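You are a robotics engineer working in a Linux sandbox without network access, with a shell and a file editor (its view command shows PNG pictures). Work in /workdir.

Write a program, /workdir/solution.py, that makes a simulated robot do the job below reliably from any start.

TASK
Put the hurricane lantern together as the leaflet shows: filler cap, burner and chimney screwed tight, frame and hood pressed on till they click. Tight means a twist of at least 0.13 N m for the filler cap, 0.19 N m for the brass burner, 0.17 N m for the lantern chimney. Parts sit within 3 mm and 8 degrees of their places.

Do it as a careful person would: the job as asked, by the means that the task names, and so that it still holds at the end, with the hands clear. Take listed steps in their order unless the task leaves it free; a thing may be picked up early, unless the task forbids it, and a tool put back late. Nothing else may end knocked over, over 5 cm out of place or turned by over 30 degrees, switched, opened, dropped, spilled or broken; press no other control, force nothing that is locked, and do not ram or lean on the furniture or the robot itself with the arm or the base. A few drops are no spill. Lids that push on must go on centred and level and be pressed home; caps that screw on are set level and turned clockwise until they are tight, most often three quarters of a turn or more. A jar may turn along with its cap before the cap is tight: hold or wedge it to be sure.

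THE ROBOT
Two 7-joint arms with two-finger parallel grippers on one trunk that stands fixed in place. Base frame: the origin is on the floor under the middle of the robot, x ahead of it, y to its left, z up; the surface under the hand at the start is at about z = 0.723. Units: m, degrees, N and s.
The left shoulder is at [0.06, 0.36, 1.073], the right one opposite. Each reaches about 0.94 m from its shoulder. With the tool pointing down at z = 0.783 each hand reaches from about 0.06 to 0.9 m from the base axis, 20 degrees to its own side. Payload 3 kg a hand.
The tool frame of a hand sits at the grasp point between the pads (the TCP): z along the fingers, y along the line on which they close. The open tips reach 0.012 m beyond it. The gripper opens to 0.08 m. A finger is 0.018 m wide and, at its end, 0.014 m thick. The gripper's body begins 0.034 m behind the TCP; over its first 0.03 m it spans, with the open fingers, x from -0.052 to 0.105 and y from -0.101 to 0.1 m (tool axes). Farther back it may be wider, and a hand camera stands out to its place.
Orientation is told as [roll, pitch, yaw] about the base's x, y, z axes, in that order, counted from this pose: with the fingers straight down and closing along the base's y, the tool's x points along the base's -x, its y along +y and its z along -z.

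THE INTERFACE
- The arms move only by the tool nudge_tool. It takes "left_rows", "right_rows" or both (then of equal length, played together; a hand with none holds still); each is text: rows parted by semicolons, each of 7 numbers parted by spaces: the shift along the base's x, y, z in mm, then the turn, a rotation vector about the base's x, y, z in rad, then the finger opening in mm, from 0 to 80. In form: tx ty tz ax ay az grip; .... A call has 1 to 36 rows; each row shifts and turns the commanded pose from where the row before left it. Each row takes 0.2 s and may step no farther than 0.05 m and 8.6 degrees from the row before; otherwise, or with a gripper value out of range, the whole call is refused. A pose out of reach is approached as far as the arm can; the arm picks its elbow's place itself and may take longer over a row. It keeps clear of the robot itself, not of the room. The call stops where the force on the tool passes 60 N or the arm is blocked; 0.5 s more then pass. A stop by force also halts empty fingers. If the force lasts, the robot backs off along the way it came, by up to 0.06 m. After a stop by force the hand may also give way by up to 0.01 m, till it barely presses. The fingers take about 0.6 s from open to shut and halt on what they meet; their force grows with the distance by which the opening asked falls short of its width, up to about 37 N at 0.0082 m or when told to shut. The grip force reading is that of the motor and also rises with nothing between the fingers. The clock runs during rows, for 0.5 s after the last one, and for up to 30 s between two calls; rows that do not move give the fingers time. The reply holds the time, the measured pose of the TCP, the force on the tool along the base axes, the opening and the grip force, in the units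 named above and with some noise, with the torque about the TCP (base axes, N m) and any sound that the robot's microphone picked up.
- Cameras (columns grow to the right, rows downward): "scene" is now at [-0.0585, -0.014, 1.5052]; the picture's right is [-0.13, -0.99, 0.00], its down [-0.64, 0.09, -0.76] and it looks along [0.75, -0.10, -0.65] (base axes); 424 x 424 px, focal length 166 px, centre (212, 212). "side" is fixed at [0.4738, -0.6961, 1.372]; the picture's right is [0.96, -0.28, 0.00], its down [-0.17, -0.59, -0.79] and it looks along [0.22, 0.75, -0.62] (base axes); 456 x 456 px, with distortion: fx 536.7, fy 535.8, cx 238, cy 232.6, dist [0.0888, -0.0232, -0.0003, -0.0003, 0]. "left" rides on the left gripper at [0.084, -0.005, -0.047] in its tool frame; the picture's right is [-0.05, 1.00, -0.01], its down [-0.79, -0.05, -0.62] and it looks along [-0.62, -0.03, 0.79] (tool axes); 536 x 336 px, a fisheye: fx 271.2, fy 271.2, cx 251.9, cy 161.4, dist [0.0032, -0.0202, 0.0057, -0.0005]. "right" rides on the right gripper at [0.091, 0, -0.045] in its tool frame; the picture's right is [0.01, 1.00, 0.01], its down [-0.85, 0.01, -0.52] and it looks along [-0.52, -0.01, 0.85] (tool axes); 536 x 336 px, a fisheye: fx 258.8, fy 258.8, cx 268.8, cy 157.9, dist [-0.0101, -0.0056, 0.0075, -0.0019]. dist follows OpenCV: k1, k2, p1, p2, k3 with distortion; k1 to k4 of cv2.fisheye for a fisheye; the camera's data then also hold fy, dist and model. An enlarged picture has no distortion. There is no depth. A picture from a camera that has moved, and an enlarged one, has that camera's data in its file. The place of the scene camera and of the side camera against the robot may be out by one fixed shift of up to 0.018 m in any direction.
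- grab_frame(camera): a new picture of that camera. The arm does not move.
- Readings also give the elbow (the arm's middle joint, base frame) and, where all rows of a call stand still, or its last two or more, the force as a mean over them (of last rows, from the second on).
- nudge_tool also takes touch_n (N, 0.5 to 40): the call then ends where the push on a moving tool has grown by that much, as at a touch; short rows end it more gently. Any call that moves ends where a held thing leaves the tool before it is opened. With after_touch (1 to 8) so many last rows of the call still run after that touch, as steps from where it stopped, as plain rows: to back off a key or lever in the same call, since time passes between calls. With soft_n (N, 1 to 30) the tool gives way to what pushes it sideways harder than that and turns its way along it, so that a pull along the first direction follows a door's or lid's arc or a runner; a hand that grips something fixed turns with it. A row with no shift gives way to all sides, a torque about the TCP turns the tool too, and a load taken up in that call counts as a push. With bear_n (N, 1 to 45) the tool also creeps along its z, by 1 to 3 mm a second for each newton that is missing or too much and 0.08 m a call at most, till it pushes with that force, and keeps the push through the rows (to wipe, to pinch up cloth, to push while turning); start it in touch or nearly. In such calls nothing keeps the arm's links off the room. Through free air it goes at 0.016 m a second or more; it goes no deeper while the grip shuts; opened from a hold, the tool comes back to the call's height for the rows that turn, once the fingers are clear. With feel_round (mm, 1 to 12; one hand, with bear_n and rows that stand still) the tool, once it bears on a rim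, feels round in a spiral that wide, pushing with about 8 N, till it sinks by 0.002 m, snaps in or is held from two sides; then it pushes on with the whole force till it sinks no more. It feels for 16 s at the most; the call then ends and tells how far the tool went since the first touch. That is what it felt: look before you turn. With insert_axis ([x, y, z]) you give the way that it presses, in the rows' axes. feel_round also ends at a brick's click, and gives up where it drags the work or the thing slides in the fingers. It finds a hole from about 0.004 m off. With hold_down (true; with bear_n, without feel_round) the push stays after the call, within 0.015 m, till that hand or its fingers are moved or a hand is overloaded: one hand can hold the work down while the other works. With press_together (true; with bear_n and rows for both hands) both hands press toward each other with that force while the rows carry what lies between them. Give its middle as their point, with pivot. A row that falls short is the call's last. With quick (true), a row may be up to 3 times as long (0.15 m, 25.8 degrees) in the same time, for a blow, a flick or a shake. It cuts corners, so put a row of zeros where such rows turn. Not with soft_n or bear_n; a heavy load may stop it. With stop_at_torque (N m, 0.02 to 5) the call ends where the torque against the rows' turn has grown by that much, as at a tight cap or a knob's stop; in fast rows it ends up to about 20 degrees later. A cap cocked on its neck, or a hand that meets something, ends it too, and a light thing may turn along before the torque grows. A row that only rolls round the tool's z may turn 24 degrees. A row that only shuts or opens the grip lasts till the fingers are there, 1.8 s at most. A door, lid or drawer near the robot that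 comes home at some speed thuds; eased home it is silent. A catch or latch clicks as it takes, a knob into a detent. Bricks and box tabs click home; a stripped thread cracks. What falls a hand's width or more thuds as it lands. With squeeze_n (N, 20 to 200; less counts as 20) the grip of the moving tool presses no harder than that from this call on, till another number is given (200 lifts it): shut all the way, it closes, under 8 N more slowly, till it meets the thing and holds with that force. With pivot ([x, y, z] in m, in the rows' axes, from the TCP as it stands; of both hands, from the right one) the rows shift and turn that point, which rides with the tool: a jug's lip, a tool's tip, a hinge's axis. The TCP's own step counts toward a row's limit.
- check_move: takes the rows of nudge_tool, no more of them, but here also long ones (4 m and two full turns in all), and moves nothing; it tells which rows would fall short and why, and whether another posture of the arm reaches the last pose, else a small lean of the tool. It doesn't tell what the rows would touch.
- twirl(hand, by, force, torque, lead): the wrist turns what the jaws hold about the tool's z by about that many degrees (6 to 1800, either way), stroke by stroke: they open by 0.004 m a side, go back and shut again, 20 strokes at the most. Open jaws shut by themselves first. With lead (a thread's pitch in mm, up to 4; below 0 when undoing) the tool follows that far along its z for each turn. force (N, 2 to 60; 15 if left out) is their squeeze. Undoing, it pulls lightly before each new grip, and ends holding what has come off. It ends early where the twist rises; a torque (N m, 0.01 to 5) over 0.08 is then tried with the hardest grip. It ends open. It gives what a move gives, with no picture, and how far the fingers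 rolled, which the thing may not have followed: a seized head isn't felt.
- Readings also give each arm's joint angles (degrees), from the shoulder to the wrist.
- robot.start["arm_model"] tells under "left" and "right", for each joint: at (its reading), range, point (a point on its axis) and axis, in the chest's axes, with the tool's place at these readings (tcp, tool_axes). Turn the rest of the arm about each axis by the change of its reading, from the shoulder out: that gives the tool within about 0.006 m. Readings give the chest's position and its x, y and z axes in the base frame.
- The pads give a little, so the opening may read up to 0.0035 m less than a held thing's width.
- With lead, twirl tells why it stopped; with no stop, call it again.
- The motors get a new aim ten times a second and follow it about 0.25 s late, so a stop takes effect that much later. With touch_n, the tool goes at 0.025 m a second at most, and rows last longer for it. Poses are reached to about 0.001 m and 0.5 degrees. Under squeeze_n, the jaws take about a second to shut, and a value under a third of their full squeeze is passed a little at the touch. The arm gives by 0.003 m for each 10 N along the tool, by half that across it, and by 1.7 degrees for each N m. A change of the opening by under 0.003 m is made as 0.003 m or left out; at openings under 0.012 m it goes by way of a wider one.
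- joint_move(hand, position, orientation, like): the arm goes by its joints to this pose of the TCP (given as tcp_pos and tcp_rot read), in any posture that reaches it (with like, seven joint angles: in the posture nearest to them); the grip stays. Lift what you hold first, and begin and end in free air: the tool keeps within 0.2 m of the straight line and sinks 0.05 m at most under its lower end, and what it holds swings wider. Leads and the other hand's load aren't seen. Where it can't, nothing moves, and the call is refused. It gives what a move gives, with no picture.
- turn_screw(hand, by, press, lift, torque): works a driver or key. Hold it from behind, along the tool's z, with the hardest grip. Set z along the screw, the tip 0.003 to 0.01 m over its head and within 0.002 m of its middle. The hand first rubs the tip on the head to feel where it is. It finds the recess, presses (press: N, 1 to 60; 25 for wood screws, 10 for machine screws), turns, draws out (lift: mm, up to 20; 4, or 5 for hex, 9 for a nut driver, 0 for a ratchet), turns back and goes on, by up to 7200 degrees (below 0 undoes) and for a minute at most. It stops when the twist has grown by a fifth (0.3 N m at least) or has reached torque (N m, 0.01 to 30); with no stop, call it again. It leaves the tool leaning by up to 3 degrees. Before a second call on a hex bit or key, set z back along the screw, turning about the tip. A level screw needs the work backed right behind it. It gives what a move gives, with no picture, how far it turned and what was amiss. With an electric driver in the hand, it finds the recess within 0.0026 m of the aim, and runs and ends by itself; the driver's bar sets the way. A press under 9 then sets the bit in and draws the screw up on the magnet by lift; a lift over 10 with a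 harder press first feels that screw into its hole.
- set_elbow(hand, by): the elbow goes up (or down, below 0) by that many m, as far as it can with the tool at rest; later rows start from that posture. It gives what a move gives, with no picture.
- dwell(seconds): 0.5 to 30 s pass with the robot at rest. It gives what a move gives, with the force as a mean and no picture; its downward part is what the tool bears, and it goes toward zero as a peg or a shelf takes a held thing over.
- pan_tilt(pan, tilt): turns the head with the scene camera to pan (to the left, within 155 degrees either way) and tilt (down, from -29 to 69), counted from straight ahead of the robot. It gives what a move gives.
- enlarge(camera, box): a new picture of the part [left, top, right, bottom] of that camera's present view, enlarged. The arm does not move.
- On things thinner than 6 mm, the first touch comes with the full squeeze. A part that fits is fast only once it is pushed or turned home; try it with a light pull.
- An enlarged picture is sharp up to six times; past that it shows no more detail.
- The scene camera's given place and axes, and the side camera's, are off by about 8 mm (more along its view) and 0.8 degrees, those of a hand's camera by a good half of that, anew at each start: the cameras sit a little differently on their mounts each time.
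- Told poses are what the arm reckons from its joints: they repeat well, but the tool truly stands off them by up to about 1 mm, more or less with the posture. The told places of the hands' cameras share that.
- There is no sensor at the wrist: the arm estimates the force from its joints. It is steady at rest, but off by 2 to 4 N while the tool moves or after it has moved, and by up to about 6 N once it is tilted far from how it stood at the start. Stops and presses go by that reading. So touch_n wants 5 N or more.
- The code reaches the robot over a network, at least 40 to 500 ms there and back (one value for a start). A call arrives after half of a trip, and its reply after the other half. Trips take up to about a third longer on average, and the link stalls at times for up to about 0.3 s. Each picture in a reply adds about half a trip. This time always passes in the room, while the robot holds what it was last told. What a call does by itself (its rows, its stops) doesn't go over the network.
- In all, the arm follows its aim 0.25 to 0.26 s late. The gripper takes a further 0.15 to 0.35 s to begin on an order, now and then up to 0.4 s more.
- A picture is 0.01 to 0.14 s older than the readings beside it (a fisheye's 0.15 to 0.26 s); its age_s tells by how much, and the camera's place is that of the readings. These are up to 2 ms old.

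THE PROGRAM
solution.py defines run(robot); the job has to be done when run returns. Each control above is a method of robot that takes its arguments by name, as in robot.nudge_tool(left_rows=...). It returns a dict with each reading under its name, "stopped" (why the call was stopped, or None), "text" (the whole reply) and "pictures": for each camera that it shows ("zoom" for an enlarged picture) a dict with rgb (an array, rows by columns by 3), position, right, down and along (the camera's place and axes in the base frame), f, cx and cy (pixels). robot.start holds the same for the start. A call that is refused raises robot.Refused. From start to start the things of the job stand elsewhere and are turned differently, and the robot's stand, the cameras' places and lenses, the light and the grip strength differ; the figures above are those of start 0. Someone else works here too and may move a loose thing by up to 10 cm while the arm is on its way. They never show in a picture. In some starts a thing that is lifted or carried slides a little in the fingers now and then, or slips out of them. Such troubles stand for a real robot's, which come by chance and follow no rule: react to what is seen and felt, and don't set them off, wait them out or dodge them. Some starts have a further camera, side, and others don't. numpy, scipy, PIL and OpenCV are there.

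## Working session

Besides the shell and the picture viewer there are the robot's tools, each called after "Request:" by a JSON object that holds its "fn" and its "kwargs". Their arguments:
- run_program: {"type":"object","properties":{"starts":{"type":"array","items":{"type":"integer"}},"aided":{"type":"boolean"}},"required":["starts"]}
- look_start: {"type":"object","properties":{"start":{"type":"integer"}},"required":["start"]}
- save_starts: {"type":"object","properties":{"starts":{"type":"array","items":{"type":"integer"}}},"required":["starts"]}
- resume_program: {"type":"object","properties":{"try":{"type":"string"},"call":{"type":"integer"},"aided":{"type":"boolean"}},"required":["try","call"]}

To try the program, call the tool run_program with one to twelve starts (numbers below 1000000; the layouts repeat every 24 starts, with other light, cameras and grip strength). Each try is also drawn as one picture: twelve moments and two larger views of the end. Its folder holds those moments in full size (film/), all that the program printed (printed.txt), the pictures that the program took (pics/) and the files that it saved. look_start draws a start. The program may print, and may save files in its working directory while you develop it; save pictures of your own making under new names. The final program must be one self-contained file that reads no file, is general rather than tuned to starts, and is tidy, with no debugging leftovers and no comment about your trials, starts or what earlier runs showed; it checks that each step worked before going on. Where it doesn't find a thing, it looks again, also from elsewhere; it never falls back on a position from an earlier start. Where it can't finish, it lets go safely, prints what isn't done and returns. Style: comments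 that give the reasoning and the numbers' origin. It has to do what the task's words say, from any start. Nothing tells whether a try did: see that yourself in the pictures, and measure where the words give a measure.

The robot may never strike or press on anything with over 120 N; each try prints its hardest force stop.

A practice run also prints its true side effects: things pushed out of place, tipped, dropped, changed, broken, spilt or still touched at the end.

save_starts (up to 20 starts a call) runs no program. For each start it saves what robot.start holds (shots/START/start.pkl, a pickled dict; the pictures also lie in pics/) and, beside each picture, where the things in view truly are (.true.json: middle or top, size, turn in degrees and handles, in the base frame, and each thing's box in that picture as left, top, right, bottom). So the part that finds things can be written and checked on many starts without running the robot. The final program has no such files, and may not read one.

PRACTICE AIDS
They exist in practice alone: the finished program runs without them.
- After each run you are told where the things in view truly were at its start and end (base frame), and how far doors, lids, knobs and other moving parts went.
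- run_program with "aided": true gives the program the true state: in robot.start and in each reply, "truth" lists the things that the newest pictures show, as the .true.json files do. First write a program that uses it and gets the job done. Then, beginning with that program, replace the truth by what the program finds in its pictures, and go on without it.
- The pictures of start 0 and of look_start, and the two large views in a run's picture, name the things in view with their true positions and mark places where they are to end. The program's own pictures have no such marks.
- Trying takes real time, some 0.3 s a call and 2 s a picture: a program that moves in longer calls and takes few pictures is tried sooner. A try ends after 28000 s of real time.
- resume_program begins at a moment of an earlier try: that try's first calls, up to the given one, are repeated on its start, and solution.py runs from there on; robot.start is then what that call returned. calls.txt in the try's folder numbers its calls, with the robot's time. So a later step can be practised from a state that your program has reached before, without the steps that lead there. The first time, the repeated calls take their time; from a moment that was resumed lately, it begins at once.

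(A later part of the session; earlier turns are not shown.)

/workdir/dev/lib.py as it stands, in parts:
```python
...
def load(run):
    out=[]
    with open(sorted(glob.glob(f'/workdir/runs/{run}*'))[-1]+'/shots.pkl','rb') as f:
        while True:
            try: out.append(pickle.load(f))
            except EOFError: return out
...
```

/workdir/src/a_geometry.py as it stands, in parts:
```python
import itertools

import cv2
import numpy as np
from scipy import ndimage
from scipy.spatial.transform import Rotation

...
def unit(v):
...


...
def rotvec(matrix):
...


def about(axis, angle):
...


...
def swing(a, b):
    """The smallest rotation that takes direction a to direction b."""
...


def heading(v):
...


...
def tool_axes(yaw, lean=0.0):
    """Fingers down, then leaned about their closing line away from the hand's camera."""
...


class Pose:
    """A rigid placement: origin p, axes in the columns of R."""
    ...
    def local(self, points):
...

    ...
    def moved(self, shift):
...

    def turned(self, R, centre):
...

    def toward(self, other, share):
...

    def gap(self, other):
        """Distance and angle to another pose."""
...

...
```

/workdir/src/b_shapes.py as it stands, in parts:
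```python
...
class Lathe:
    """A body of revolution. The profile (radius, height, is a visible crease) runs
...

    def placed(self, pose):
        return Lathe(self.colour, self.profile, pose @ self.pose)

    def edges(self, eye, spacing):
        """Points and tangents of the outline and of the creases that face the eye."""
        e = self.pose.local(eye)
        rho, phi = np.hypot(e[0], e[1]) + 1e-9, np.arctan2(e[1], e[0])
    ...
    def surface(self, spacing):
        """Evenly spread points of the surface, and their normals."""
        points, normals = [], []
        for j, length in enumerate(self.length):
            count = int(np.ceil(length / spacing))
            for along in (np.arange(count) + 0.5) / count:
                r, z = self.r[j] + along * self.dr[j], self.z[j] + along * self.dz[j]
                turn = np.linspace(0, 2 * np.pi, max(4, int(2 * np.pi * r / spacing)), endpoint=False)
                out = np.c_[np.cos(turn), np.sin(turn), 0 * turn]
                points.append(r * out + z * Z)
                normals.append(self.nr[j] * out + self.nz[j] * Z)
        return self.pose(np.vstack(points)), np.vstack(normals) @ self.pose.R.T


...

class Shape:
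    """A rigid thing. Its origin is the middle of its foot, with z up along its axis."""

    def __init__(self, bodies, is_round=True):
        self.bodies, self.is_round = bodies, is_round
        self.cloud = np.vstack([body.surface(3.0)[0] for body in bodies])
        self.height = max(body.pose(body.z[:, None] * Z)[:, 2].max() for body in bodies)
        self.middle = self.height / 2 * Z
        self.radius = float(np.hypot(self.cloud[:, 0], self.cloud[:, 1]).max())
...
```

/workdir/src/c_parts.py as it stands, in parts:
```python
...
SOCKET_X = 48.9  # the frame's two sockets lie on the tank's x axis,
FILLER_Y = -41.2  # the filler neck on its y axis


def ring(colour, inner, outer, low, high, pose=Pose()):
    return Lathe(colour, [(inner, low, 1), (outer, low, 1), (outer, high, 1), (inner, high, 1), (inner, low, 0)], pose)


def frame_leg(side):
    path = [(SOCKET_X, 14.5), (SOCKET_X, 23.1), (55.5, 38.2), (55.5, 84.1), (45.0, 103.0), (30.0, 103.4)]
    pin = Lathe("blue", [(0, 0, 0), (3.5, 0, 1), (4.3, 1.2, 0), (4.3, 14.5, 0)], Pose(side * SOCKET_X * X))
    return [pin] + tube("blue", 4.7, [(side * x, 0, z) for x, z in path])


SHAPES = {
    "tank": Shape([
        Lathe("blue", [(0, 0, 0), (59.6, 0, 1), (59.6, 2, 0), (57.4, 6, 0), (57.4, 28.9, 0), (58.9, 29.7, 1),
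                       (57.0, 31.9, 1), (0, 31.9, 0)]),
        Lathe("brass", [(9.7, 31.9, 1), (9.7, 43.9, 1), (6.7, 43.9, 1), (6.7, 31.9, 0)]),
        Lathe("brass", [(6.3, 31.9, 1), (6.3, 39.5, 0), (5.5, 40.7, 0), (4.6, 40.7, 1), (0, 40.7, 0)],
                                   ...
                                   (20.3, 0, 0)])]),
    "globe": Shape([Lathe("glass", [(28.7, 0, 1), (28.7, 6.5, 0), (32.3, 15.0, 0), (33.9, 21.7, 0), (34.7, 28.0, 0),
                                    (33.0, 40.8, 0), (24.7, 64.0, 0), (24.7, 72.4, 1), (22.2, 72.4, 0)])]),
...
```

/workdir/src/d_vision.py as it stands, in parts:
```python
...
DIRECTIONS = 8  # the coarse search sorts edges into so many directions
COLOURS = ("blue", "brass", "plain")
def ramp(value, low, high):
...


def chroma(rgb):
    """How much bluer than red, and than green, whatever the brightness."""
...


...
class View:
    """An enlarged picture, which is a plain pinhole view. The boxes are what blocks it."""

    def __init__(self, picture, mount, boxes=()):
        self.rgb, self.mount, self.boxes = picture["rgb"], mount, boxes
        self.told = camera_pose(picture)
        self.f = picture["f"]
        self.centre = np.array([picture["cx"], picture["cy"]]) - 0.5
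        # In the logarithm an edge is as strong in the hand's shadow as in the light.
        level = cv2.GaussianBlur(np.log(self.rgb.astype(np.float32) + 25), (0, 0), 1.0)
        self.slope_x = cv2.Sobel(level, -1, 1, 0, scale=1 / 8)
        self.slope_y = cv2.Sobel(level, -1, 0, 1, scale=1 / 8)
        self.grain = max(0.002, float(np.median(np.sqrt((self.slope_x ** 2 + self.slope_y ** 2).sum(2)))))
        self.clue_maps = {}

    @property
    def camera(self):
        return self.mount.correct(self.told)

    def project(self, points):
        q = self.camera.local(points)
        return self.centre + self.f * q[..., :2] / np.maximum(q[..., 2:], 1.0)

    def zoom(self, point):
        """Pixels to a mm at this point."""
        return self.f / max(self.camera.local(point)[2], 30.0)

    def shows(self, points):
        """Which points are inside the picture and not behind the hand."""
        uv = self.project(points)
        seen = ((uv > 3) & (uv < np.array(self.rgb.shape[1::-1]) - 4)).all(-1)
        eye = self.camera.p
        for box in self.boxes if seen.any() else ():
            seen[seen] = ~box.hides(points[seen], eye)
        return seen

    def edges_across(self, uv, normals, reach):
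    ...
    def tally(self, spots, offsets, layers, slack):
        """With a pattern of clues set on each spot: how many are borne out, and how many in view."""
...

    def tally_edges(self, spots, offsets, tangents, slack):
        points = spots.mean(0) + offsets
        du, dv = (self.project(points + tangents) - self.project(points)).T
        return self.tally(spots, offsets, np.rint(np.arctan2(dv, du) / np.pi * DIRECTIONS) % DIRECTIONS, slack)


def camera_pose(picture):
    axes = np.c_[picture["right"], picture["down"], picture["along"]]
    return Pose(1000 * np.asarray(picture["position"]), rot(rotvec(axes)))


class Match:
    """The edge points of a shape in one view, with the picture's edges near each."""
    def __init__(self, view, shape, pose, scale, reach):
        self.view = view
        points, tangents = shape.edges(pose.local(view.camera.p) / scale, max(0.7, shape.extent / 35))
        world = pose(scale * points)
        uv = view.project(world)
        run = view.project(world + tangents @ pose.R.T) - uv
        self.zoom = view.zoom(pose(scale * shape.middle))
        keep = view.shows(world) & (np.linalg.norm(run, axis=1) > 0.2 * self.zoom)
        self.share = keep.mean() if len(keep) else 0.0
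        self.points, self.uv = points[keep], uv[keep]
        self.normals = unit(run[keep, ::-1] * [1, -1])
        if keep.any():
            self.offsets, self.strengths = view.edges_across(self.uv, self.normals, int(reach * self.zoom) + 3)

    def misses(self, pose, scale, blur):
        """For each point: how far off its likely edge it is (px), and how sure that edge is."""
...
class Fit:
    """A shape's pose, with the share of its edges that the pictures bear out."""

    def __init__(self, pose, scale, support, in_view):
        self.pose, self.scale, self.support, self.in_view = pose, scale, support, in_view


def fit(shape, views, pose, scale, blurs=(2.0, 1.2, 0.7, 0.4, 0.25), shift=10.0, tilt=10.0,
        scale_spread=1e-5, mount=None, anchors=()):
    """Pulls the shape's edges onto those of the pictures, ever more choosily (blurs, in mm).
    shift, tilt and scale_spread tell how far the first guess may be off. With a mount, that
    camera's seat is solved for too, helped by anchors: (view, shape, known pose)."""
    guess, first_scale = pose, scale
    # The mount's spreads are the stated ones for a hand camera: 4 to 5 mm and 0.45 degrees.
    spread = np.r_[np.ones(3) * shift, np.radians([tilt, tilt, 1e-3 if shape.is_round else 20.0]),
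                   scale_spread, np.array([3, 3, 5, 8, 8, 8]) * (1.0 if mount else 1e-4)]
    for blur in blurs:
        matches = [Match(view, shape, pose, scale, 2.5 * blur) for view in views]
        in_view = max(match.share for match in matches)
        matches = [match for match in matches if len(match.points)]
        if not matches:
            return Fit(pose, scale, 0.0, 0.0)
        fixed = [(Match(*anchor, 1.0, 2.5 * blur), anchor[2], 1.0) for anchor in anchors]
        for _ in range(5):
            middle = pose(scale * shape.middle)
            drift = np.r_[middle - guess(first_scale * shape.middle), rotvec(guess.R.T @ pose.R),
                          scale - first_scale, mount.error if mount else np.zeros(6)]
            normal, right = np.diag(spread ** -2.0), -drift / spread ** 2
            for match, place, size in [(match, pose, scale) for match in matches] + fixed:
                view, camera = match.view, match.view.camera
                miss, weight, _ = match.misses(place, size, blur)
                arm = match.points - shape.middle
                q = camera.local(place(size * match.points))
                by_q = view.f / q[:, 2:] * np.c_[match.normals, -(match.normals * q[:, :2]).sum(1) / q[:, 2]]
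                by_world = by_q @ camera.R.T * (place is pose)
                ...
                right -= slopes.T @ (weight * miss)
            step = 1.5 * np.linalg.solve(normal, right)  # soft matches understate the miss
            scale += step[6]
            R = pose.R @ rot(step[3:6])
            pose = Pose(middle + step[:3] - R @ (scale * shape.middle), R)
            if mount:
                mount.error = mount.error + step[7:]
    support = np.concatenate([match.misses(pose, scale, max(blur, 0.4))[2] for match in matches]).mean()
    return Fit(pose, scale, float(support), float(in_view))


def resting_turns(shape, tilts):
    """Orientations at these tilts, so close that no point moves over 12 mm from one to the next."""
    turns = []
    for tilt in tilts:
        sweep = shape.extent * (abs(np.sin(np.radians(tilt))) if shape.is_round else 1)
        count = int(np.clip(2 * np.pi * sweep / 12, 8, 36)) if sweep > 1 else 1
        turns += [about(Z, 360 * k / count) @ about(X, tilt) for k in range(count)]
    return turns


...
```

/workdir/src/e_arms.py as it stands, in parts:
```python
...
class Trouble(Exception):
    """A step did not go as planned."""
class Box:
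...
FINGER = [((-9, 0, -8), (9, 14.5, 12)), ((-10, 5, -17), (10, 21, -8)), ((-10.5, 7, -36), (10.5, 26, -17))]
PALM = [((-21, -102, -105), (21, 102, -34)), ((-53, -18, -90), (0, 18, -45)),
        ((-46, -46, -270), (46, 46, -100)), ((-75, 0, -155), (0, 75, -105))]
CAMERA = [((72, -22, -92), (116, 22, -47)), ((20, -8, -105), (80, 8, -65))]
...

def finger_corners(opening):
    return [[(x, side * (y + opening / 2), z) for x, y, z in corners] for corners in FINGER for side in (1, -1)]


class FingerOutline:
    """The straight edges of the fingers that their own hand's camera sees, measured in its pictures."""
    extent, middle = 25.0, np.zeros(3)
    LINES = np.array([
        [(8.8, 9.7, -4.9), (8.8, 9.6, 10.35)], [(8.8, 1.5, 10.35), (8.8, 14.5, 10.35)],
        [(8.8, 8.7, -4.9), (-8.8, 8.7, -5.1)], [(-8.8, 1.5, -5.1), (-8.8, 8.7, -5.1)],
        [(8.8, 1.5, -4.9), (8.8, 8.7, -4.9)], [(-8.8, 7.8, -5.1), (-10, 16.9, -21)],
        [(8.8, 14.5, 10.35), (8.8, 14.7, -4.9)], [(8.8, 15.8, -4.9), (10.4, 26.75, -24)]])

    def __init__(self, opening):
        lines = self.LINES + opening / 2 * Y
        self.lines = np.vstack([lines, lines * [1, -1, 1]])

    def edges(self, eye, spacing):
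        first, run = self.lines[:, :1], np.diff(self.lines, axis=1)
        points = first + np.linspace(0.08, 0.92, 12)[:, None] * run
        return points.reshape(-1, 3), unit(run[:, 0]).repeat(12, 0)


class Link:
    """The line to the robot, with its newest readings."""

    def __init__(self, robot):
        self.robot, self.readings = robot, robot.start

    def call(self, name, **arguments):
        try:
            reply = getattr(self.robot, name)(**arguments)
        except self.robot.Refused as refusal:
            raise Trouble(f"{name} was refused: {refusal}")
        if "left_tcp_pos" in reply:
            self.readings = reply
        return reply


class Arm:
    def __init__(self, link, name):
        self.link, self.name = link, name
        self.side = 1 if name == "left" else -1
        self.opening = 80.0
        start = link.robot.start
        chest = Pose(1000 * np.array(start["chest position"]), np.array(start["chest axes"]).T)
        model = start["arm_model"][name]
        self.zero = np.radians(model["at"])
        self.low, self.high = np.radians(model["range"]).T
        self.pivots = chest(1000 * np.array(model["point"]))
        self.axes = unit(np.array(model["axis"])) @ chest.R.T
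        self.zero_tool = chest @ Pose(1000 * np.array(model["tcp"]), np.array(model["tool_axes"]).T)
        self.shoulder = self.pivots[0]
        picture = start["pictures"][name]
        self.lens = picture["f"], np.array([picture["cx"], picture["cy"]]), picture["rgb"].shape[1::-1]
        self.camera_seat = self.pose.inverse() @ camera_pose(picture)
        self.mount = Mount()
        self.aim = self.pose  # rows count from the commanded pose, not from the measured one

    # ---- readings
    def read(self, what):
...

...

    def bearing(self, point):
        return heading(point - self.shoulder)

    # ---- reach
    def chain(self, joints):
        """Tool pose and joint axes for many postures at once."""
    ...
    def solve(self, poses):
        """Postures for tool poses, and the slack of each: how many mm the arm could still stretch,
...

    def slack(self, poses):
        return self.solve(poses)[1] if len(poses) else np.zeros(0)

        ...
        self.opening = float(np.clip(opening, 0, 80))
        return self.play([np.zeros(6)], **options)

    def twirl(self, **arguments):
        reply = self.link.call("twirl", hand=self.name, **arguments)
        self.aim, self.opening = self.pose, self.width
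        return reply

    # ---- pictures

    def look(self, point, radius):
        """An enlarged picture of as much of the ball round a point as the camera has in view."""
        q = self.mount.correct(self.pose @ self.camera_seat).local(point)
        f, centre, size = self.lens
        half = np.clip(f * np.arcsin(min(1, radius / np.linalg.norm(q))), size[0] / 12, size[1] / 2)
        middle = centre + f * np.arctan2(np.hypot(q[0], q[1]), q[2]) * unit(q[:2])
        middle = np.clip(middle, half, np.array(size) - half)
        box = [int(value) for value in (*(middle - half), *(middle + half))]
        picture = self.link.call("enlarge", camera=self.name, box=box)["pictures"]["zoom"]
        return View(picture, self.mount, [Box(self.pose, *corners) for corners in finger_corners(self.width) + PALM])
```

View /workdir/view/a.png

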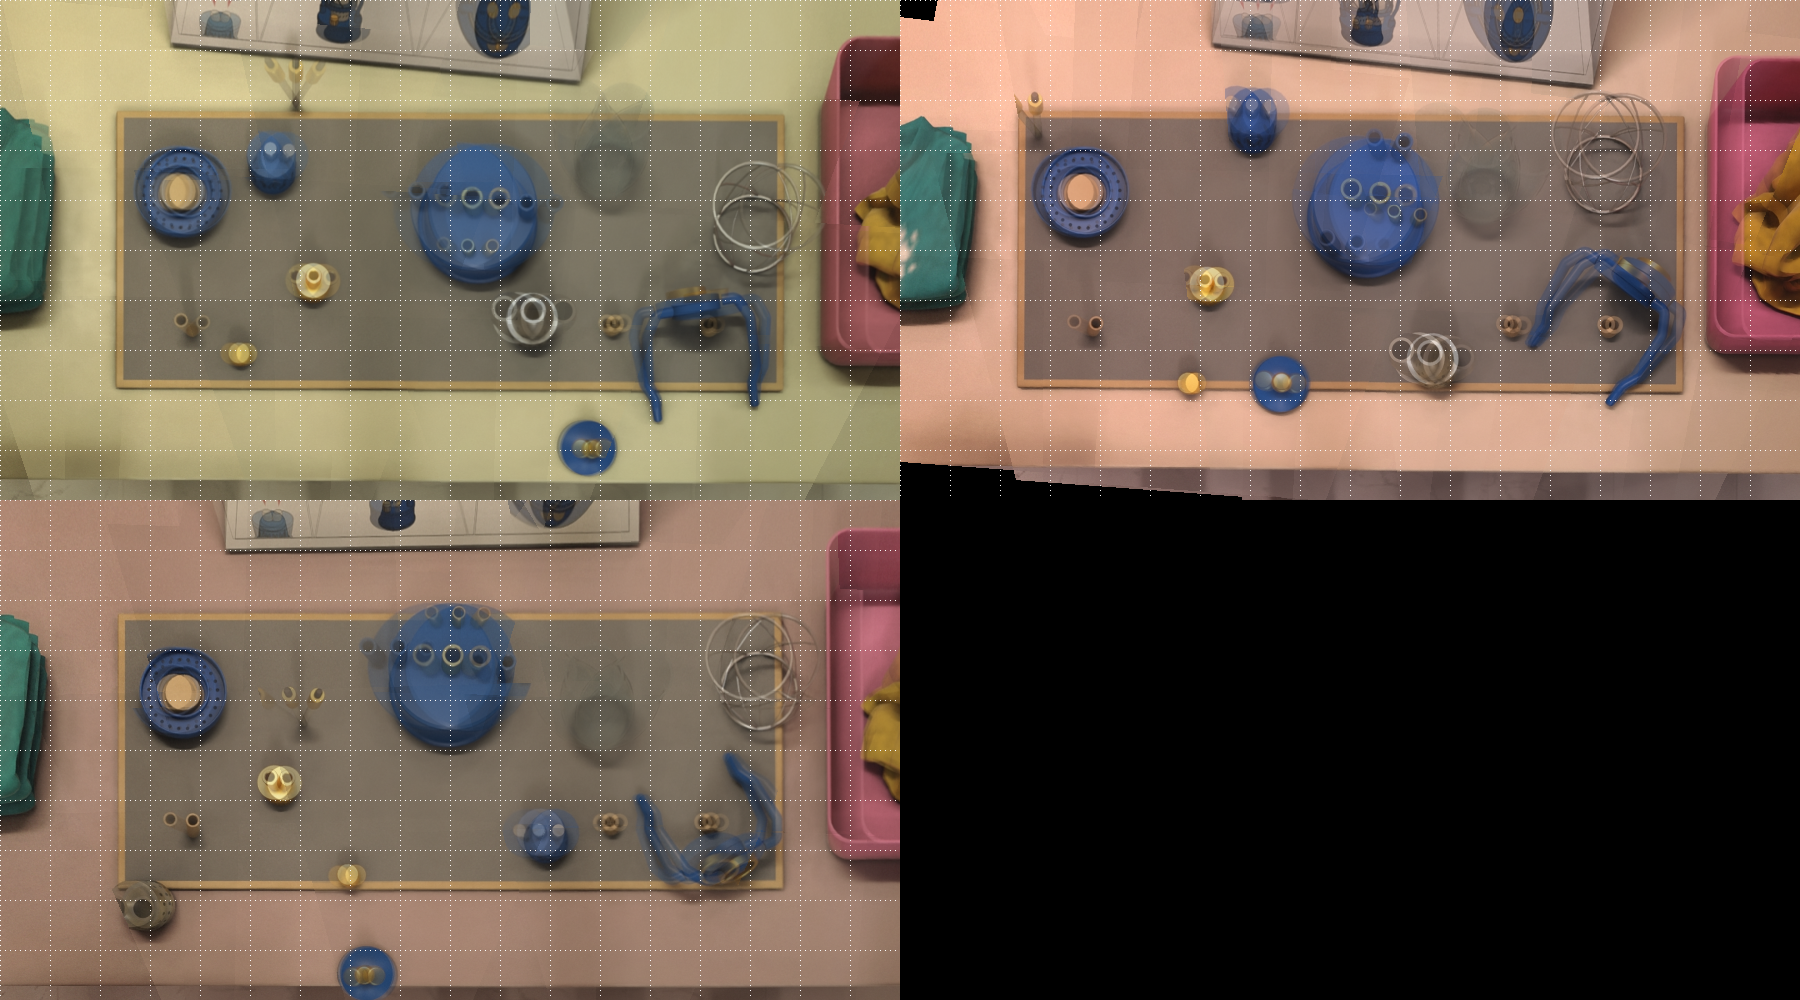

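```bash
cd /workdir && ls runs/019_start36 | head -20; cp -r src dev/src_v1; python3 - <<'E'
import re
s=open('src/b_shapes.py').read()
s=s.replace('''    def placed(self, pose):
        return Lathe(self.colour, self.profile, pose @ self.pose)
''','''    def placed(self, pose):
        return Lathe(self.colour, self.profile, pose @ self.pose)

    def scaled(self, scale):
        return Lathe(self.colour, self.profile * [scale, scale, 1], Pose(scale * self.pose.p, self.pose.R))
''')
s=s.replace('''        """Evenly spread points of the surface, and their normals."""
        points, normals = [], []''','''        """Evenly spread points of the surface."""
        points = []''')
s=s.replace('''            count = int(np.ceil(length / spacing))
            for along in (np.arange(count) + 0.5) / count:''','''            for along in np.linspace(0, 1, 2 + int(length / spacing))[min(j, 1):]:''')
s=s.replace('''                out = np.c_[np.cos(turn), np.sin(turn), 0 * turn]
                points.append(r * out + z * Z)
                normals.append(self.nr[j] * out + self.nz[j] * Z)
        return self.pose(np.vstack(points)), np.vstack(normals) @ self.pose.R.T
''','''                points.append(np.c_[r * np.cos(turn), r * np.sin(turn), np.full(len(turn), z)])
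        return self.pose(np.vstack(points))


def ring(colour, inner, outer, low, high, pose=Pose()):
    return Lathe(colour, [(inner, low, 1), (outer, low, 1), (outer, high, 1), (inner, high, 1), (inner, low, 0)], pose)
''')
a=s.index('class Shape:')
s=s[:a]+'''class Lines:
    """Bare straight edges, for things that are not turned."""
    colour = "clear"

    def __init__(self, lines):
        self.lines = np.array(lines, float)

    def edges(self, eye=None, spacing=None):
        first, run = self.lines[:, :1], np.diff(self.lines, axis=1)
        points = first + np.linspace(0.08, 0.92, 12)[:, None] * run
        return points.reshape(-1, 3), unit(run[:, 0]).repeat(12, 0)

    def surface(self, spacing):
        return self.edges()[0]


class Shape:
    """A rigid thing's form. Its origin is the middle of its foot, with z up along its axis."""

    def __init__(self, bodies, is_round=True):
        self.bodies, self.is_round = bodies, is_round
        surfaces = [body.surface(3.0) for body in bodies]
        self.cloud = np.vstack(surfaces)
        self.height = self.cloud[:, 2].max()
        self.middle = self.height / 2 * Z
        self.radius = np.hypot(self.cloud[:, 0], self.cloud[:, 1]).max()
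        self.extent = np.linalg.norm(self.cloud - self.middle, axis=1).max()
        # Its most telling colour, and a dozen points that have it.
        colours = [body.colour for body in bodies]
        self.colour = next((colour for colour in ("blue", "brass") if colour in colours), "plain")
        swatch = np.vstack([points for points, colour in zip(surfaces, colours) if self.colour in (colour, "plain")])
        self.swatch = swatch[np.random.default_rng(0).choice(len(swatch), 12)]

    def scaled(self, scale):
        return Shape([body.scaled(scale) for body in self.bodies], self.is_round)

    def core(self):
        """The bodies on its axis, which look the same however it is turned."""
        return Shape([body for body in self.bodies if np.hypot(*body.pose.p[:2]) < 5])

    def rest(self, R):
        """From the point of the ground under its middle to its origin, when it rests turned so."""
        return np.r_[-(R @ self.middle)[:2], -(self.cloud @ R[2]).min()]

    def unhidden(self, points, eye):
        seen = np.ones(len(points), bool)
        for body in self.bodies:
            if body.colour != "clear":
                seen[seen] = ~body.hides(points[seen], eye)
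        return seen

    def edges(self, eye, spacing):
        points, tangents = map(np.vstack, zip(*(body.edges(eye, spacing) for body in self.bodies)))
        seen = self.unhidden(points, eye)
        return points[seen], tangents[seen]


class Thing:
    """A shape at a pose; the pose is None while it is not known."""

    def __init__(self, shape, pose=None):
        self.shape, self.pose = shape, pose

    @property
    def middle(self):
        return self.pose(self.shape.middle)

    @property
    def cloud(self):
        return self.pose(self.shape.cloud)

    def hides(self, points, eye):
        return ~self.shape.unhidden(self.pose.local(points), self.pose.local(eye))
'''
open('src/b_shapes.py','w').write(s)

s=open('src/c_parts.py').read()
a=s.index('def ring'); b=s.index('def frame_leg'); s=s[:a]+s[b:]
s=s.replace('Lathe("glass"','Lathe("clear"')
s+='''

class Part(Thing):
    """A part and how it is handled.
    heights: of its foot over the tank's foot as it meets its mate, as far as the hand can lower
             it, and at home
    grip:    how far down the pads may come over its foot, how wide it is there, and how far that
             is from its axis (the plate and the guard are wider than the jaws open)
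    twist:   what the task calls tight (N m); turn_grip is the grip for that
    """

    def __init__(self, name, scale, heights, grip, twist=0.0, turn_grip=None, clicks=False):
        super().__init__(SHAPES[name].scaled(scale))
        self.name, self.twist, self.clicks = name, twist, clicks
        self.entry, self.lowered, home = scale * np.array(heights)
        self.seat = Pose([0, scale * FILLER_Y * (name == "cap"), home])
        self.grip, self.width, self.off_axis = scale * np.array(grip)
        self.turn_grip, self.turn_width = scale * np.array(turn_grip or grip[:2])
        self.opening = self.width + (10 if name == "plate" else 15)  # the plate's hole leaves no more room
        self.squeeze = 20 if name == "globe" else 200  # the gentlest grip for glass
        # The share of its edges that shows in a good picture: less of glass and of thin wire.
        self.clarity = {"globe": 0.4, "guard": 0.5, "plate": 0.55}.get(name, 0.65)
        self.mistaken = []  # where something else was taken for it

    def grasp(self, azimuth, lean):
        """The tool's pose in the part's own axes. The more the fingers lean, the nearer the pads'
        low corner comes to the line of contact, so that the pads still cover it."""
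        R = tool_axes(azimuth, lean)
        ahead = about(Z, azimuth) @ X * (1 if lean >= 0 else -1)
        corner = self.grip * Z + ahead * np.interp(abs(lean), [0, 20, 45, 90], [-9, -3, 0, 4.5])
        return Pose(corner - R @ [9 if lean >= 0 else -9, -self.off_axis, TIP], R)


def make_parts(scale):
    """In the leaflet's order."""
    return [
        Part("tank", scale, (0, 0, 0), (33.9, 19.4, 0)),
        Part("cap", scale, (40.7, 35.5, 32.0), (5.0, 21.8, 0), twist=0.13),
        Part("burner", scale, (43.9, 38.2, 32.4), (19.8, 14.8, 0), twist=0.19, turn_grip=(6.0, 33.0)),
        Part("wick", scale, (62.4, 27.2, 27.2), (37.2, 12.8, 0)),
        Part("cone", scale, (79.0, 32.0, 32.0), (16.0, 47.8, 0)),
        Part("plate", scale, (80.6, 76.5, 56.6), (6.3, 18.3, 32.2)),
        Part("globe", scale, (65.2, 59.3, 59.3), (65.0, 49.4, 0)),
        Part("guard", scale, (131.7, 93.0, 59.3), (41.0, 3.3, 37.7)),
        Part("frame", scale, (45.8, 33.3, 32.0), (110.0, 36.2, 0), clicks=True),
        Part("chimney", scale, (148.3, 145.5, 141.0), (12.0, 46.6, 0), twist=0.17),
        Part("hood", scale, (173.2, 167.2, 165.8), (18.0, 19.0, 0), clicks=True),
    ]


def make_board(scale):
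    """The felt board's wooden rim, and the stands that are fixed on it."""
    corners = np.array([(1, 1, 0), (1, -1, 0), (-1, -1, 0), (-1, 1, 0), (1, 1, 0)])
    lines = [corners[k:k + 2] * half for k in range(4) for half in ((138, 333, 0), (132, 327, 0))]
    stands = [ring("wood", 1, radius, 0, height, Pose([x, y, 0]))
              for x, y, radius, height in ((-80, 257, 7, 37), (-78, -160, 9, 16), (-78, -258, 9, 16), (49, 267, 27, 14))]
    return Shape([Lines(scale * np.array(lines))], is_round=False), Shape(stands).scaled(scale)
'''
s=s.replace("FILLER_Y = -41.2  # the filler neck on its y axis\n","FILLER_Y = -41.2  # the filler neck on its y axis\nBOARD_THICKNESS = 6.5\nTIP = 12.0  # the fingertips reach so far beyond the TCP\n")
open('src/c_parts.py','w').write(s)

s=open('src/d_vision.py').read()
s=s.replace('The boxes are what blocks it.','The blockers stand in its way.').replace('boxes=()','blockers=()').replace('self.rgb, self.mount, self.boxes = picture["rgb"], mount, boxes','self.rgb, self.mount, self.blockers = picture["rgb"], mount, blockers')
s=s.replace('''        for box in self.boxes if seen.any() else ():
            seen[seen] = ~box.hides(points[seen], eye)
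        return seen
''','''        for blocker in self.blockers if seen.any() else ():
            seen[seen] = ~blocker.hides(points[seen], eye)
        return seen

    def past(self, *blockers):
        """The same view, with more things in its way."""
        view = copy.copy(self)
        view.blockers = [*self.blockers, *blockers]
        return view
''').replace('not behind the hand."""','not behind a blocker."""')
s=s.replace('''    def __init__(self, pose, scale, support, in_view):
        self.pose, self.scale, self.support, self.in_view = pose, scale, support, in_view
''','''    def __init__(self, pose, scale, support):
        self.pose, self.scale, self.support = pose, scale, support
''')
s=s.replace('''def fit(shape, views, pose, scale, blurs=(2.0, 1.2, 0.7, 0.4, 0.25), shift=10.0, tilt=10.0,
''','''def fit(shape, views, guess, blurs=(2.0, 1.2, 0.7, 0.4, 0.25), shift=10.0, tilt=10.0,
''').replace("guess, first_scale = pose, scale","pose, scale = guess, 1.0").replace("guess(first_scale * shape.middle)","guess(shape.middle)").replace("scale - first_scale","scale - 1")
s=s.replace("        in_view = max(match.share for match in matches)\n","").replace("Fit(pose, scale, 0.0, 0.0)","Fit(pose, scale, 0.0)").replace(", float(support), float(in_view))",", float(support))").replace("        self.share = keep.mean() if len(keep) else 0.0\n","")
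a=s.index('def resting_turns')
s=s[:a]+'''def likeliest(shape, views, guesses, blur=1.5):
    """The guess whose edges lie nearest to those of the pictures."""
    def support(pose):
        matches = [Match(view, shape, pose, 1.0, 2 * blur) for view in views]
        return sum(match.misses(pose, 1.0, blur)[2].mean() for match in matches if len(match.points))
    return max(guesses, key=support)


def orientations(shape, tilts):
    """All ways round at these tilts, with steps of about 12 mm at the shape's ends."""
    turns = []
    for tilt in tilts:
        sweep = shape.extent * (abs(np.sin(np.radians(tilt))) if shape.is_round else 1)
        count = int(np.clip(2 * np.pi * sweep / 12, 8, 30)) if sweep > 1 else 1
        turns += [about(Z, 360 * k / count) @ about(X, tilt) for k in range(count)]
    return turns


def grid(xs, ys, zs):
    return np.stack(np.meshgrid(xs, ys, zs, indexing="ij"), -1).reshape(-1, 3).astype(float)


def search(shape, views, floor, turns, slack=2.5, count=6):
    """Rests the shape on every point of the floor, in every turn, and returns the likeliest poses.
    Its outline is worked out once for each patch of 90 mm, and only where its colour shows."""
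    layer = DIRECTIONS + COLOURS.index(shape.colour)
    patches = np.unique(floor[:, :2] // 90 @ [1, 1000], return_inverse=True)[1]
    found = []
    for patch in range(patches.max() + 1):
        ground = floor[patches == patch]
        probes = ground[::23, None] + shape.swatch
        seeing = [view for view in views if view.shows(probes).mean() > 0.1]
        if sum(view.tally(ground, shape.swatch, layer, slack)[0].max() for view in seeing) < 3:
            continue
        for R in turns:
            spots = ground + shape.rest(R)
            hits, tried = sum(view.tally(spots, shape.swatch @ R.T, layer, slack) for view in seeing)
            colour = hits / (tried + 1)
            spots, colour = spots[colour > 0.55], colour[colour > 0.55]
            if len(spots):
                hits, tried = sum(view.tally_edges(shape, spots, R, slack) for view in seeing)
                score = colour * hits / (tried + 30)  # a few edge points prove little
                found.append((score.max(), Pose(spots[score.argmax()], R)))
    best = []
    for _, pose in sorted(found, key=lambda entry: -entry[0]):
        rivals = sum(np.linalg.norm(other(shape.middle) - pose(shape.middle)) < shape.extent for other in best)
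        if rivals < min(3, len(turns)) and len(best) < count:
            best.append(pose)
    return best
'''
a=s.index('    def tally_edges'); b=s.index('def camera_pose')
s=s[:a]+'''    def tally_edges(self, shape, spots, R, slack):
        pose = Pose(spots.mean(0), R)
        points, tangents = shape.edges(pose.local(self.camera.p), shape.extent / 7)
        du, dv = (self.project(pose(points + tangents)) - self.project(pose(points))).T
        return self.tally(spots, points @ R.T, np.rint(np.arctan2(dv, du) / np.pi * DIRECTIONS) % DIRECTIONS, slack)


'''+s[b:]
open('src/d_vision.py','w').write(s)
s=open('src/a_geometry.py').read().replace('import itertools\n','import copy\nimport itertools\n').replace('from scipy import ndimage\n','from scipy.spatial import cKDTree\n')
open('src/a_geometry.py','w').write(s)

s=open('src/e_arms.py').read()
a=s.index('def finger_corners'); b=s.index('class Arm:')
s=s[:a]+'''def finger_corners(opening):
    return [[(x, side * (y + opening / 2), z) for x, y, z in corners] for corners in FINGER for side in (1, -1)]


def hand_points(opening):
    """Points all over the hand, closer on the fingers."""
    points = []
    for boxes, spacing in ((finger_corners(opening), 4), (PALM + CAMERA, 12)):
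        for low, high in boxes:
            block = grid(*(np.linspace(a, b, 2 + int(abs(b - a) / spacing)) for a, b in zip(low, high)))
            points.append(block[((block == low) | (block == high)).any(1)])
    return np.vstack(points)


def finger_outline(opening):
    """The straight edges of the fingers that their own hand's camera sees, measured in its pictures."""
    lines = opening / 2 * Y + np.array([
        [(8.8, 9.7, -4.9), (8.8, 9.6, 10.35)], [(8.8, 1.5, 10.35), (8.8, 14.5, 10.35)],
        [(8.8, 8.7, -4.9), (-8.8, 8.7, -5.1)], [(-8.8, 1.5, -5.1), (-8.8, 8.7, -5.1)],
        [(8.8, 1.5, -4.9), (8.8, 8.7, -4.9)], [(-8.8, 7.8, -5.1), (-10, 16.9, -21)],
        [(8.8, 14.5, 10.35), (8.8, 14.7, -4.9)], [(8.8, 15.8, -4.9), (10.4, 26.75, -24)]])
    return Shape([Lines(lines), Lines(lines * [1, -1, 1])])


class Link:
    """The line to the robot, with its newest readings and the clicks heard so far."""

    def __init__(self, robot):
        self.robot, self.readings, self.clicks = robot, robot.start, 0

    def call(self, name, **arguments):
        try:
            reply = getattr(self.robot, name)(**arguments)
        except self.robot.Refused as refusal:
            raise Trouble(f"{name} was refused: {refusal}")
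        if "left_tcp_pos" in reply:
            self.readings = reply
        self.clicks += bool(re.search("heard:.*(snap|click)", reply["text"]))
        return reply


'''+s[b:]
s=s.replace("        self.aim = self.pose  # rows count from the commanded pose, not from the measured one\n","")
s=s.replace('''    def bearing(self, point):
        return heading(point - self.shoulder)
''','''    @property
    def force(self):
        return self.read("wrist_force")

    def bearing(self, point):
        return heading(point - self.shoulder)

    def distance(self, points):
        return np.linalg.norm((points - self.shoulder)[..., :2], axis=-1)
''')
a=s.index('    def slack(self'); b=s.index('    # ---- pictures')
s=s[:a]+'''    def bulk(self, poses, joints, points):
        """Where the points that ride with the tool are at each pose, and the underside of the
        wrist, a ball of 65 mm."""
        riding = np.array([pose(points) for pose in poses], np.float32)
        ball = 65 * unit(grid(range(-2, 3), range(-2, 3), (-2, -1)))
        return np.concatenate([riding, self.chain(joints)[3][:, 4, None] + ball], 1, dtype=np.float32)

    # ---- moves

    def play(self, rows, **options):
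        """Runs rows, and tells whether one of the stops that were asked for ended them."""
        for first in range(0, len(rows), 36):
            text = ";".join(" ".join(f"{value:.5f}" for value in (*row, self.opening)) for row in rows[first:first + 36])
            reply = self.link.call("nudge_tool", **{f"{self.name}_rows": text}, **options)
            if reply["stopped"] and options.keys() & {"touch_n", "stop_at_torque", "feel_round"}:
                return True
            if reply["stopped"]:
                raise Trouble(reply["stopped"])
        return False

    def move(self, *poses, step=35.0, turn=8.0, rest=2, **options):
        """Goes through the poses with at most step mm and turn degrees a row, then rests for some rows.
        Rows are relative, so a push that the arm bears at the start is kept up."""
        rows, last = [], self.pose
        for pose in poses:
            distance, angle = last.gap(pose)
            count = max(1, int(np.ceil(max(distance / step, angle / turn))))
            rows += [np.r_[pose.p - last.p, rotvec(pose.R @ last.R.T)] / count] * count
            last = pose
        return self.play(rows + [np.zeros(6)] * rest, **options)

    def shift(self, by, step=5.0, **options):
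        return self.move(self.pose.moved(by), step=step, **options)

    def roll(self, angle, turn, **options):
        return self.move(self.pose.turned(about(self.pose.axis, -angle), self.pose.p), turn=turn, **options)

    def settle(self, pose):
        """Takes out the error that a move leaves. Each move errs by 0.3 mm anew, so twice is enough."""
        for _ in range(2):
            if self.pose.gap(pose)[0] > 0.35:
                self.move(pose)

    def jaws(self, opening, **options):
        self.opening = min(opening, 80.0)
        self.play([np.zeros(6)], **options)

    def press(self, push, unloaded, rounds=4):
        """Bears down with this push (N) and with none sideways; unloaded is the force reading in free air.
        Far out, the arm gives by 0.55 mm a newton and, as it does, strays outward by 0.3 of that."""
        outward = unit((self.pose.p - self.shoulder) * [1, 1, 0])
        for _ in range(rounds):
            force = self.force - unloaded
            if abs(push - force[2]) < 2.5 and np.hypot(*force[:2]) < 3:
                break
            self.shift(0.55 * (force[2] - push) * (Z + 0.3 * outward) + 0.15 * force * [1, 1, 0], step=4)

'''+s[b:]
s=s.replace('''        return View(picture, self.mount, [Box(self.pose, *corners) for corners in finger_corners(self.width) + PALM])''','''        blockers = [] if at_fingers else finger_corners(self.width) + PALM[:1]
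        return View(picture, self.mount, [Box(self.pose, *corners) for corners in blockers])''').replace("def look(self, point, radius):","def look(self, point, radius, at_fingers=False):")
open('src/e_arms.py','w').write(s)
s=open('src/a_geometry.py').read().replace('import itertools\n','import itertools\nimport re\n'); open('src/a_geometry.py','w').write(s)
E
cat > src/f_bench.py <<'E'
# --------------------------------------------------------------------------------------
# The bench: what stands where, and how a hand gets about over it.
# --------------------------------------------------------------------------------------

TABLE_Z = 723.0  # as the task tells it, good to 10 mm; the tank's foot then tells it better
# Where the cameras go to look the table over (x, y, height over it), and where to if that was not enough.
SURVEYS = [[(560, 390, 397), (560, 180, 397), (560, -230, 397), (560, -30, 397)],
           [(610, 500, 380), (590, 290, 380), (560, 80, 380), (610, -340, 380), (590, -130, 380)]]


class Relief:
    """The height of everything on the table, in cells of 2 mm: tight, and with room to spare."""
    XS, YS = np.arange(200, 1150, 2), np.arange(-800, 900, 2)

    def __init__(self, board, things, clear=None):
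        cells = grid(self.XS, self.YS, [0]).reshape(len(self.XS), -1, 3)
        along, across, _ = np.moveaxis(board.pose.local(cells), -1, 0)
        half = board.shape.cloud.max(0)
        behind, beside = along - half[0], abs(across) - half[1]
        ground = board.pose.p[2] - BOARD_THICKNESS * ((abs(along) > half[0]) | (beside > 0))
        tops = np.zeros(ground.shape, np.float32)
        for thing in things:
            np.maximum.at(tops, self.cell(thing.cloud), thing.cloud[:, 2])
        # What stands round the board is not charted. Whatever is beside it is taken for 65 mm
        # high, and behind it the leaflet for leaning back; but none of it stands where a part does.
        uncharted = np.maximum(65 * (beside > 20), np.clip(2.2 * (behind - 25), 0, 260))
        if clear is not None:
            uncharted *= np.linalg.norm((cells - clear.middle)[..., :2], axis=-1) > clear.shape.radius + 20
        disc = cv2.getStructuringElement(cv2.MORPH_ELLIPSE, (13, 13))
        self.tight = np.maximum(ground, cv2.dilate(tops, np.ones((3, 3))))
        self.roomy = np.maximum(ground + uncharted, cv2.dilate(tops, disc) + 6)

    def cell(self, points):
        return tuple(np.clip((points[..., k] - axis[0] + 1) // 2, 0, len(axis) - 1).astype(np.int16)
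                     for k, axis in enumerate((self.XS, self.YS)))

    def depths(self, points):
        """How deep points lie under the tight relief, and under the roomy one."""
        cell = self.cell(points)
        return self.tight[cell] - points[..., 2], self.roomy[cell] - points[..., 2]

    def costs(self, arm, poses, opening):
        """How bad each tool pose is: about 1 for being a little cramped, endless out of reach."""
        joints, slack = arm.solve(poses)
        costs = np.full(len(poses), np.inf)
        good = np.flatnonzero(slack > 4)
        if len(good):
            tight, roomy = self.depths(arm.bulk([poses[k] for k in good], joints[good], hand_points(opening)))
            costs[good] = (10 * np.clip(tight.max(1), 0, 30) + np.clip(roomy, 0, 8).sum(1) / 100
                           + 3 * ramp(slack[good], 25, 4) ** 2)
        return costs


class Bench:
    def __init__(self, robot):
        self.link = Link(robot)
        self.arms = [Arm(self.link, "left"), Arm(self.link, "right")]
        self.arm = None  # the one at work; the other is parked
        self.lantern = make_parts(1.0)[0]  # the tank, and all that has been put on it
        self.loose = []  # the parts that are still to go on
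        self.board = self.stands = None
        self.load = self.hold = None  # the part in the hand, and its pose in the tool's axes
        self.measured_by = None  # the arm that measured the lantern's pose last

    # ---- getting about

    def standing(self, but=None):
        things = [self.lantern, self.stands, *self.loose]
        return [thing for thing in things if thing and thing.pose and thing not in (but, self.load)]

    def relief(self, but=None):
        board = self.board or Thing(make_board(2.0)[0], Pose([650, 0, TABLE_Z + 15]))
        return Relief(board, self.standing(but), but)

    def travel(self, goal, arm=None):
        """Up as far as need be, across and down. The tool turns as it would if the joints went
        straight from one posture to the other, which keeps the wrist off its stops."""
        arm = arm or self.arm
        start = arm.pose
        first, last = arm.solve([start, goal])[0]
        count = 2 + int(max(start.gap(goal)[0] / 25, np.degrees(abs(last - first)[4:].max()) / 7))
        shares = np.linspace(0, 1, count)
        joints = first + shares[:, None] * (last - first)
        path = [Pose(start.toward(goal, share).p, R) for share, R in zip(shares, arm.chain(joints)[1])]
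        points = hand_points(max(arm.opening, arm.width))
        if self.load:
            points = np.vstack([points, self.hold(self.load.shape.cloud)])
        depths = self.relief().depths(arm.bulk(path, arm.solve(path)[0], points))[1].max(1)
        cruise = max([pose.p[2] + depth + 10 for pose, depth in zip(path, depths) if depth > -10], default=0)
        path = [pose.moved(max(0, cruise - pose.p[2]) * Z) for pose in path]
        arm.move(*path, goal, step=26 if self.load else 40)
        if arm.pose.gap(goal)[0] > 12:
            raise Trouble(f"the {arm.name} hand did not get where it was sent")

    def park(self, arm):
        """Beside the table, out of the other arm's way."""
        pose = Pose([450, 420 * arm.side, TABLE_Z + 290], tool_axes(0))
        if arm.pose.gap(pose)[0] > 20:
            self.travel(pose, arm)

    def use(self, arm):
        for other in self.arms:
            if other is not arm:
                self.park(other)
        self.arm = arm

    def nearer_arm(self, point):
        return min(self.arms, key=lambda arm: arm.distance(point))

    # ---- close looks

    def look_from(self, thing, turn, distance=190):
        """A picture of a thing from one side (turn) of the arm's bearing: as steep and as near as
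        the arm's reach and the things in the way allow."""
        arm, middle, radius = self.arm, thing.middle, thing.shape.extent + 12
        poses, wishes = [], []
        for more, lean, aside in itertools.product((0, 40, 90, 150), (0, 10, 20, 30, 40), (0, -15, 15, 40)):
            R = tool_axes(arm.bearing(middle) + turn + aside * np.sign(turn), lean)
            ray = R @ about(Y, -28) @ Z  # midway between the picture's upper edge and the fingertips
            poses.append(Pose(middle - (max(distance, 2.5 * radius) + more) * ray - R @ arm.camera_seat.p, R))
            wishes.append(more / 50 + abs(lean - 5) / 15 + abs(aside) / 15)
        sights = np.linspace(middle, [pose(arm.camera_seat.p) for pose in poses], 60)
        blocked = (self.relief(thing).depths(sights)[0] > 0).any(0)
        costs = self.relief().costs(arm, poses, arm.opening) + wishes + 6 * blocked
        if not np.isfinite(costs.min()):
            raise Trouble("it is too far away to look at")
        self.travel(poses[costs.argmin()])
        return arm.look(middle, radius)

    def look_round(self, thing):
        self.arm.opening = 80
        return [self.look_from(thing, turn) for turn in (-25, 25)]

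    def locate(self, part):
        """Measures a loose part from two sides."""
        views = [view.past(*self.standing(part)) for view in self.look_round(part)]
        found = fit(part.shape, views, part.pose, blurs=(4, 3, 2, 1.2, 0.7, 0.4, 0.25))
        if found.pose.tilt < 3:
            upright = Pose(found.pose.p, swing(found.pose.axis, Z) @ found.pose.R)
            found = fit(part.shape, views, upright, tilt=0.05)
        if found.support < 0.6 * part.clarity:
            part.mistaken.append(part.middle)
            raise Trouble("it is not where it was seen")
        part.pose = found.pose

    def measure_lantern(self, extra=()):
        """Measures the lantern from two sides, with these bodies in the pictures as well."""
        lantern = self.lantern
        views = self.look_round(Thing(Shape([*lantern.shape.bodies, *extra]), lantern.pose))
        found = self.fit_lantern(views)
        if found.support < 0.3:
            raise Trouble("the lantern is not where it was seen")
        lantern.pose, self.measured_by = found.pose, self.arm
        return views

    def fit_lantern(self, views, **options):
        """First its axis, then which way round it stands."""
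        shape = self.lantern.shape
        axis = fit(shape.core(), views, self.lantern.pose, blurs=(6, 4, 2.5, 1.5), tilt=0.05, **options).pose
        guess = likeliest(shape, views, [axis @ Pose(R=about(Z, turn)) for turn in range(0, 360, 6)], blur=2)
        return fit(shape, views, guess, blurs=(3, 2, 1.2, 0.7, 0.4, 0.25), tilt=0.05, **options)

    def calibrate(self, arm, first):
        """Finds how a hand's camera truly sits, from its own fingers and from the tank, far and near.
        The first hand also measures the tank's size, which is returned."""
        self.use(arm)
        views, fingers = [], []
        for turn, distance, arm.opening in ((0, 330, 10), (-35, 190, 40), (35, 190, 80)):
            views.append(self.look_from(self.lantern, turn, distance))
            view = arm.look(arm.pose(-8 * Z), arm.width / 2 + 34, at_fingers=True)
            fingers.append((view, finger_outline(arm.width), arm.pose))
        steps = np.arange(-13, 14)
        shifts = grid(steps, steps, 1.3 * steps)
        hits, tried = sum(view.tally_edges(shape, pose.p - shifts @ view.told.R.T, pose.R, 0.6)
                          for view, shape, pose in fingers)
        arm.mount.error = np.r_[shifts[np.argmax(hits / (tried + 60))], 0, 0, 0]
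        freedom = {"scale_spread": 0.03} if first else {"shift": 0.3}
        guess = self.fit_lantern(views, **freedom).pose if first else self.lantern.pose
        found = fit(self.lantern.shape, views, guess, blurs=(2, 1.2, 1.2, 0.7, 0.7, 0.4, 0.25, 0.25), tilt=0.05,
                    mount=arm.mount, anchors=fingers, **freedom)
        if found.support < 0.4:
            raise Trouble("what looked like the tank is something else")
        self.lantern.pose, self.measured_by = found.pose, arm
        return found.scale

    # ---- looking the table over

    def scan(self, viewpoints):
        """Four enlarged pictures from each viewpoint, with the fingers leaned back out of the way."""
        views, R = [], tool_axes(0, -8)
        for x, y, height in viewpoints:
            eye = np.array([x, y, TABLE_Z + height])
            self.use(self.nearer_arm(eye))
            self.arm.opening = 80
            self.travel(Pose(eye - R @ self.arm.camera_seat.p, R))
            views += [self.arm.look(spot, 140) for spot in grid((x + 70, x + 265), (y - 110, y + 110), [TABLE_Z])]
        for arm in self.arms:
            arm.mount.tint = np.median([chroma(view.rgb[::8, ::8]) for view in views if view.mount is arm.mount], (0, 1, 2))
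        return views

    def floor(self, step, lift=0.0):
        level = self.board.pose.p[2] if self.board else TABLE_Z + BOARD_THICKNESS
        return grid(np.arange(495, 990, step), np.arange(-540, 720, step), [level - BOARD_THICKNESS / 2 + lift])

    def find_lantern(self, views):
        core = self.lantern.shape.core()
        poses = search(core, views, self.floor(4), [np.eye(3)], slack=4 if self.board else 7, count=1)
        if not poses:
            raise Trouble("the tank is nowhere to be seen")
        self.lantern.pose = poses[0]

    def set_up(self, viewpoints):
        """Finds the tank, checks both cameras on it, and then finds the board and the parts."""
        views = self.scan(viewpoints)
        self.lantern = make_parts(1.0)[0]
        self.find_lantern(views)
        near, far = sorted(self.arms, key=lambda arm: arm.distance(self.lantern.middle))
        scale, pose = self.calibrate(near, first=True), self.lantern.pose
        self.lantern, *self.loose = make_parts(scale)
        self.lantern.pose = pose
        self.calibrate(far, first=False)
        for view in views:
            view.clue_maps.clear()

        rim, stands = make_board(scale)
        floor = pose.p + grid(np.arange(-130, 100, 5), np.arange(-200, 200, 5), [0])
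        poses = search(rim, views, floor, [about(Z, turn) for turn in np.arange(-15, 16, 1.5)], slack=4, count=1)
        found = fit(rim, views, poses[0], blurs=(3, 2, 1), shift=(10, 10, 0.01), tilt=0.01) if poses else None
        if not found or found.support < 0.3:
            raise Trouble("the felt board is nowhere to be seen")
        self.board, self.stands = Thing(rim, found.pose), Thing(stands, found.pose)
        self.find_parts(views)

    def survey(self, viewpoints):
        """Looks the table over again, after something has been moved or dropped."""
        views = self.scan(viewpoints)
        self.find_lantern(views)
        self.lantern.pose = self.fit_lantern(showing(views, self.lantern.middle)).pose
        self.measured_by = None
        self.find_parts([view.past(self.lantern) for view in views])

    def find_parts(self, views):
        """The big, plainly seen parts come first, so that their knobs are not taken for small parts."""
        order = sorted(self.loose, key=lambda part: (-part.clarity, -part.shape.extent))
        for part in order:
            if part.pose:
                part.pose, merit = self.best_pose(part, views, [part.pose])
                part.pose = part.pose if merit > 0.7 else None
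        for part in order:
            if part.pose:
                continue
            # The frame mostly lies on its side and the plate on its stand. Else a part stands,
            # unless it leans on something or has fallen.
            usual = ((75,), 0) if part.name == "frame" else ((0,), 14 * (part.name == "plate"))
            best = None, 0.0
            for tilts, lift in dict.fromkeys([usual, ((0,), 0), ((20, 50, 80, 105, 180), 0)]):
                step = 4 if part.name == "frame" else 2.5
                guesses = search(part.shape, views, self.floor(step, lift), orientations(part.shape, tilts), step)
                best = max(best, self.best_pose(part, views, guesses), key=lambda entry: entry[1])
                if best[1] > 0.7:
                    break
            part.pose = best[0] if best[1] > 0.35 else None

    def best_pose(self, part, views, guesses):
        """Fits each guess. Returns the best pose that is not inside another thing, and its merit:
        about 1 for the true part, under 0.5 for a chance likeness."""
        taken = cKDTree(np.vstack([thing.cloud for thing in self.standing(part)]))
        best = None, 0.0
        for guess in guesses:
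            seeing = showing(views, guess(part.shape.middle))
            found = fit(part.shape, seeing, guess, blurs=(3, 2, 1.2, 0.7, 0.5), shift=(10, 10, 2))
            there = Thing(part.shape, found.pose)
            shared = np.mean(taken.query(there.cloud[::5])[0] < 3.5)
            doubts = sum(np.linalg.norm(there.middle - place) < 10 for place in part.mistaken)
            merit = found.support / part.clarity * ramp(shared, 0.5, 0.2) * 0.7 ** doubts
            best = max(best, (found.pose, merit), key=lambda entry: entry[1])
        return best


def showing(views, point):
    return [view for view in views if view.shows(point[None])[0]]
E
```

```text
calls.txt
film
film.png
log.txt
meta.pkl
pics
printed.txt
shots.pkl
solution.py
```

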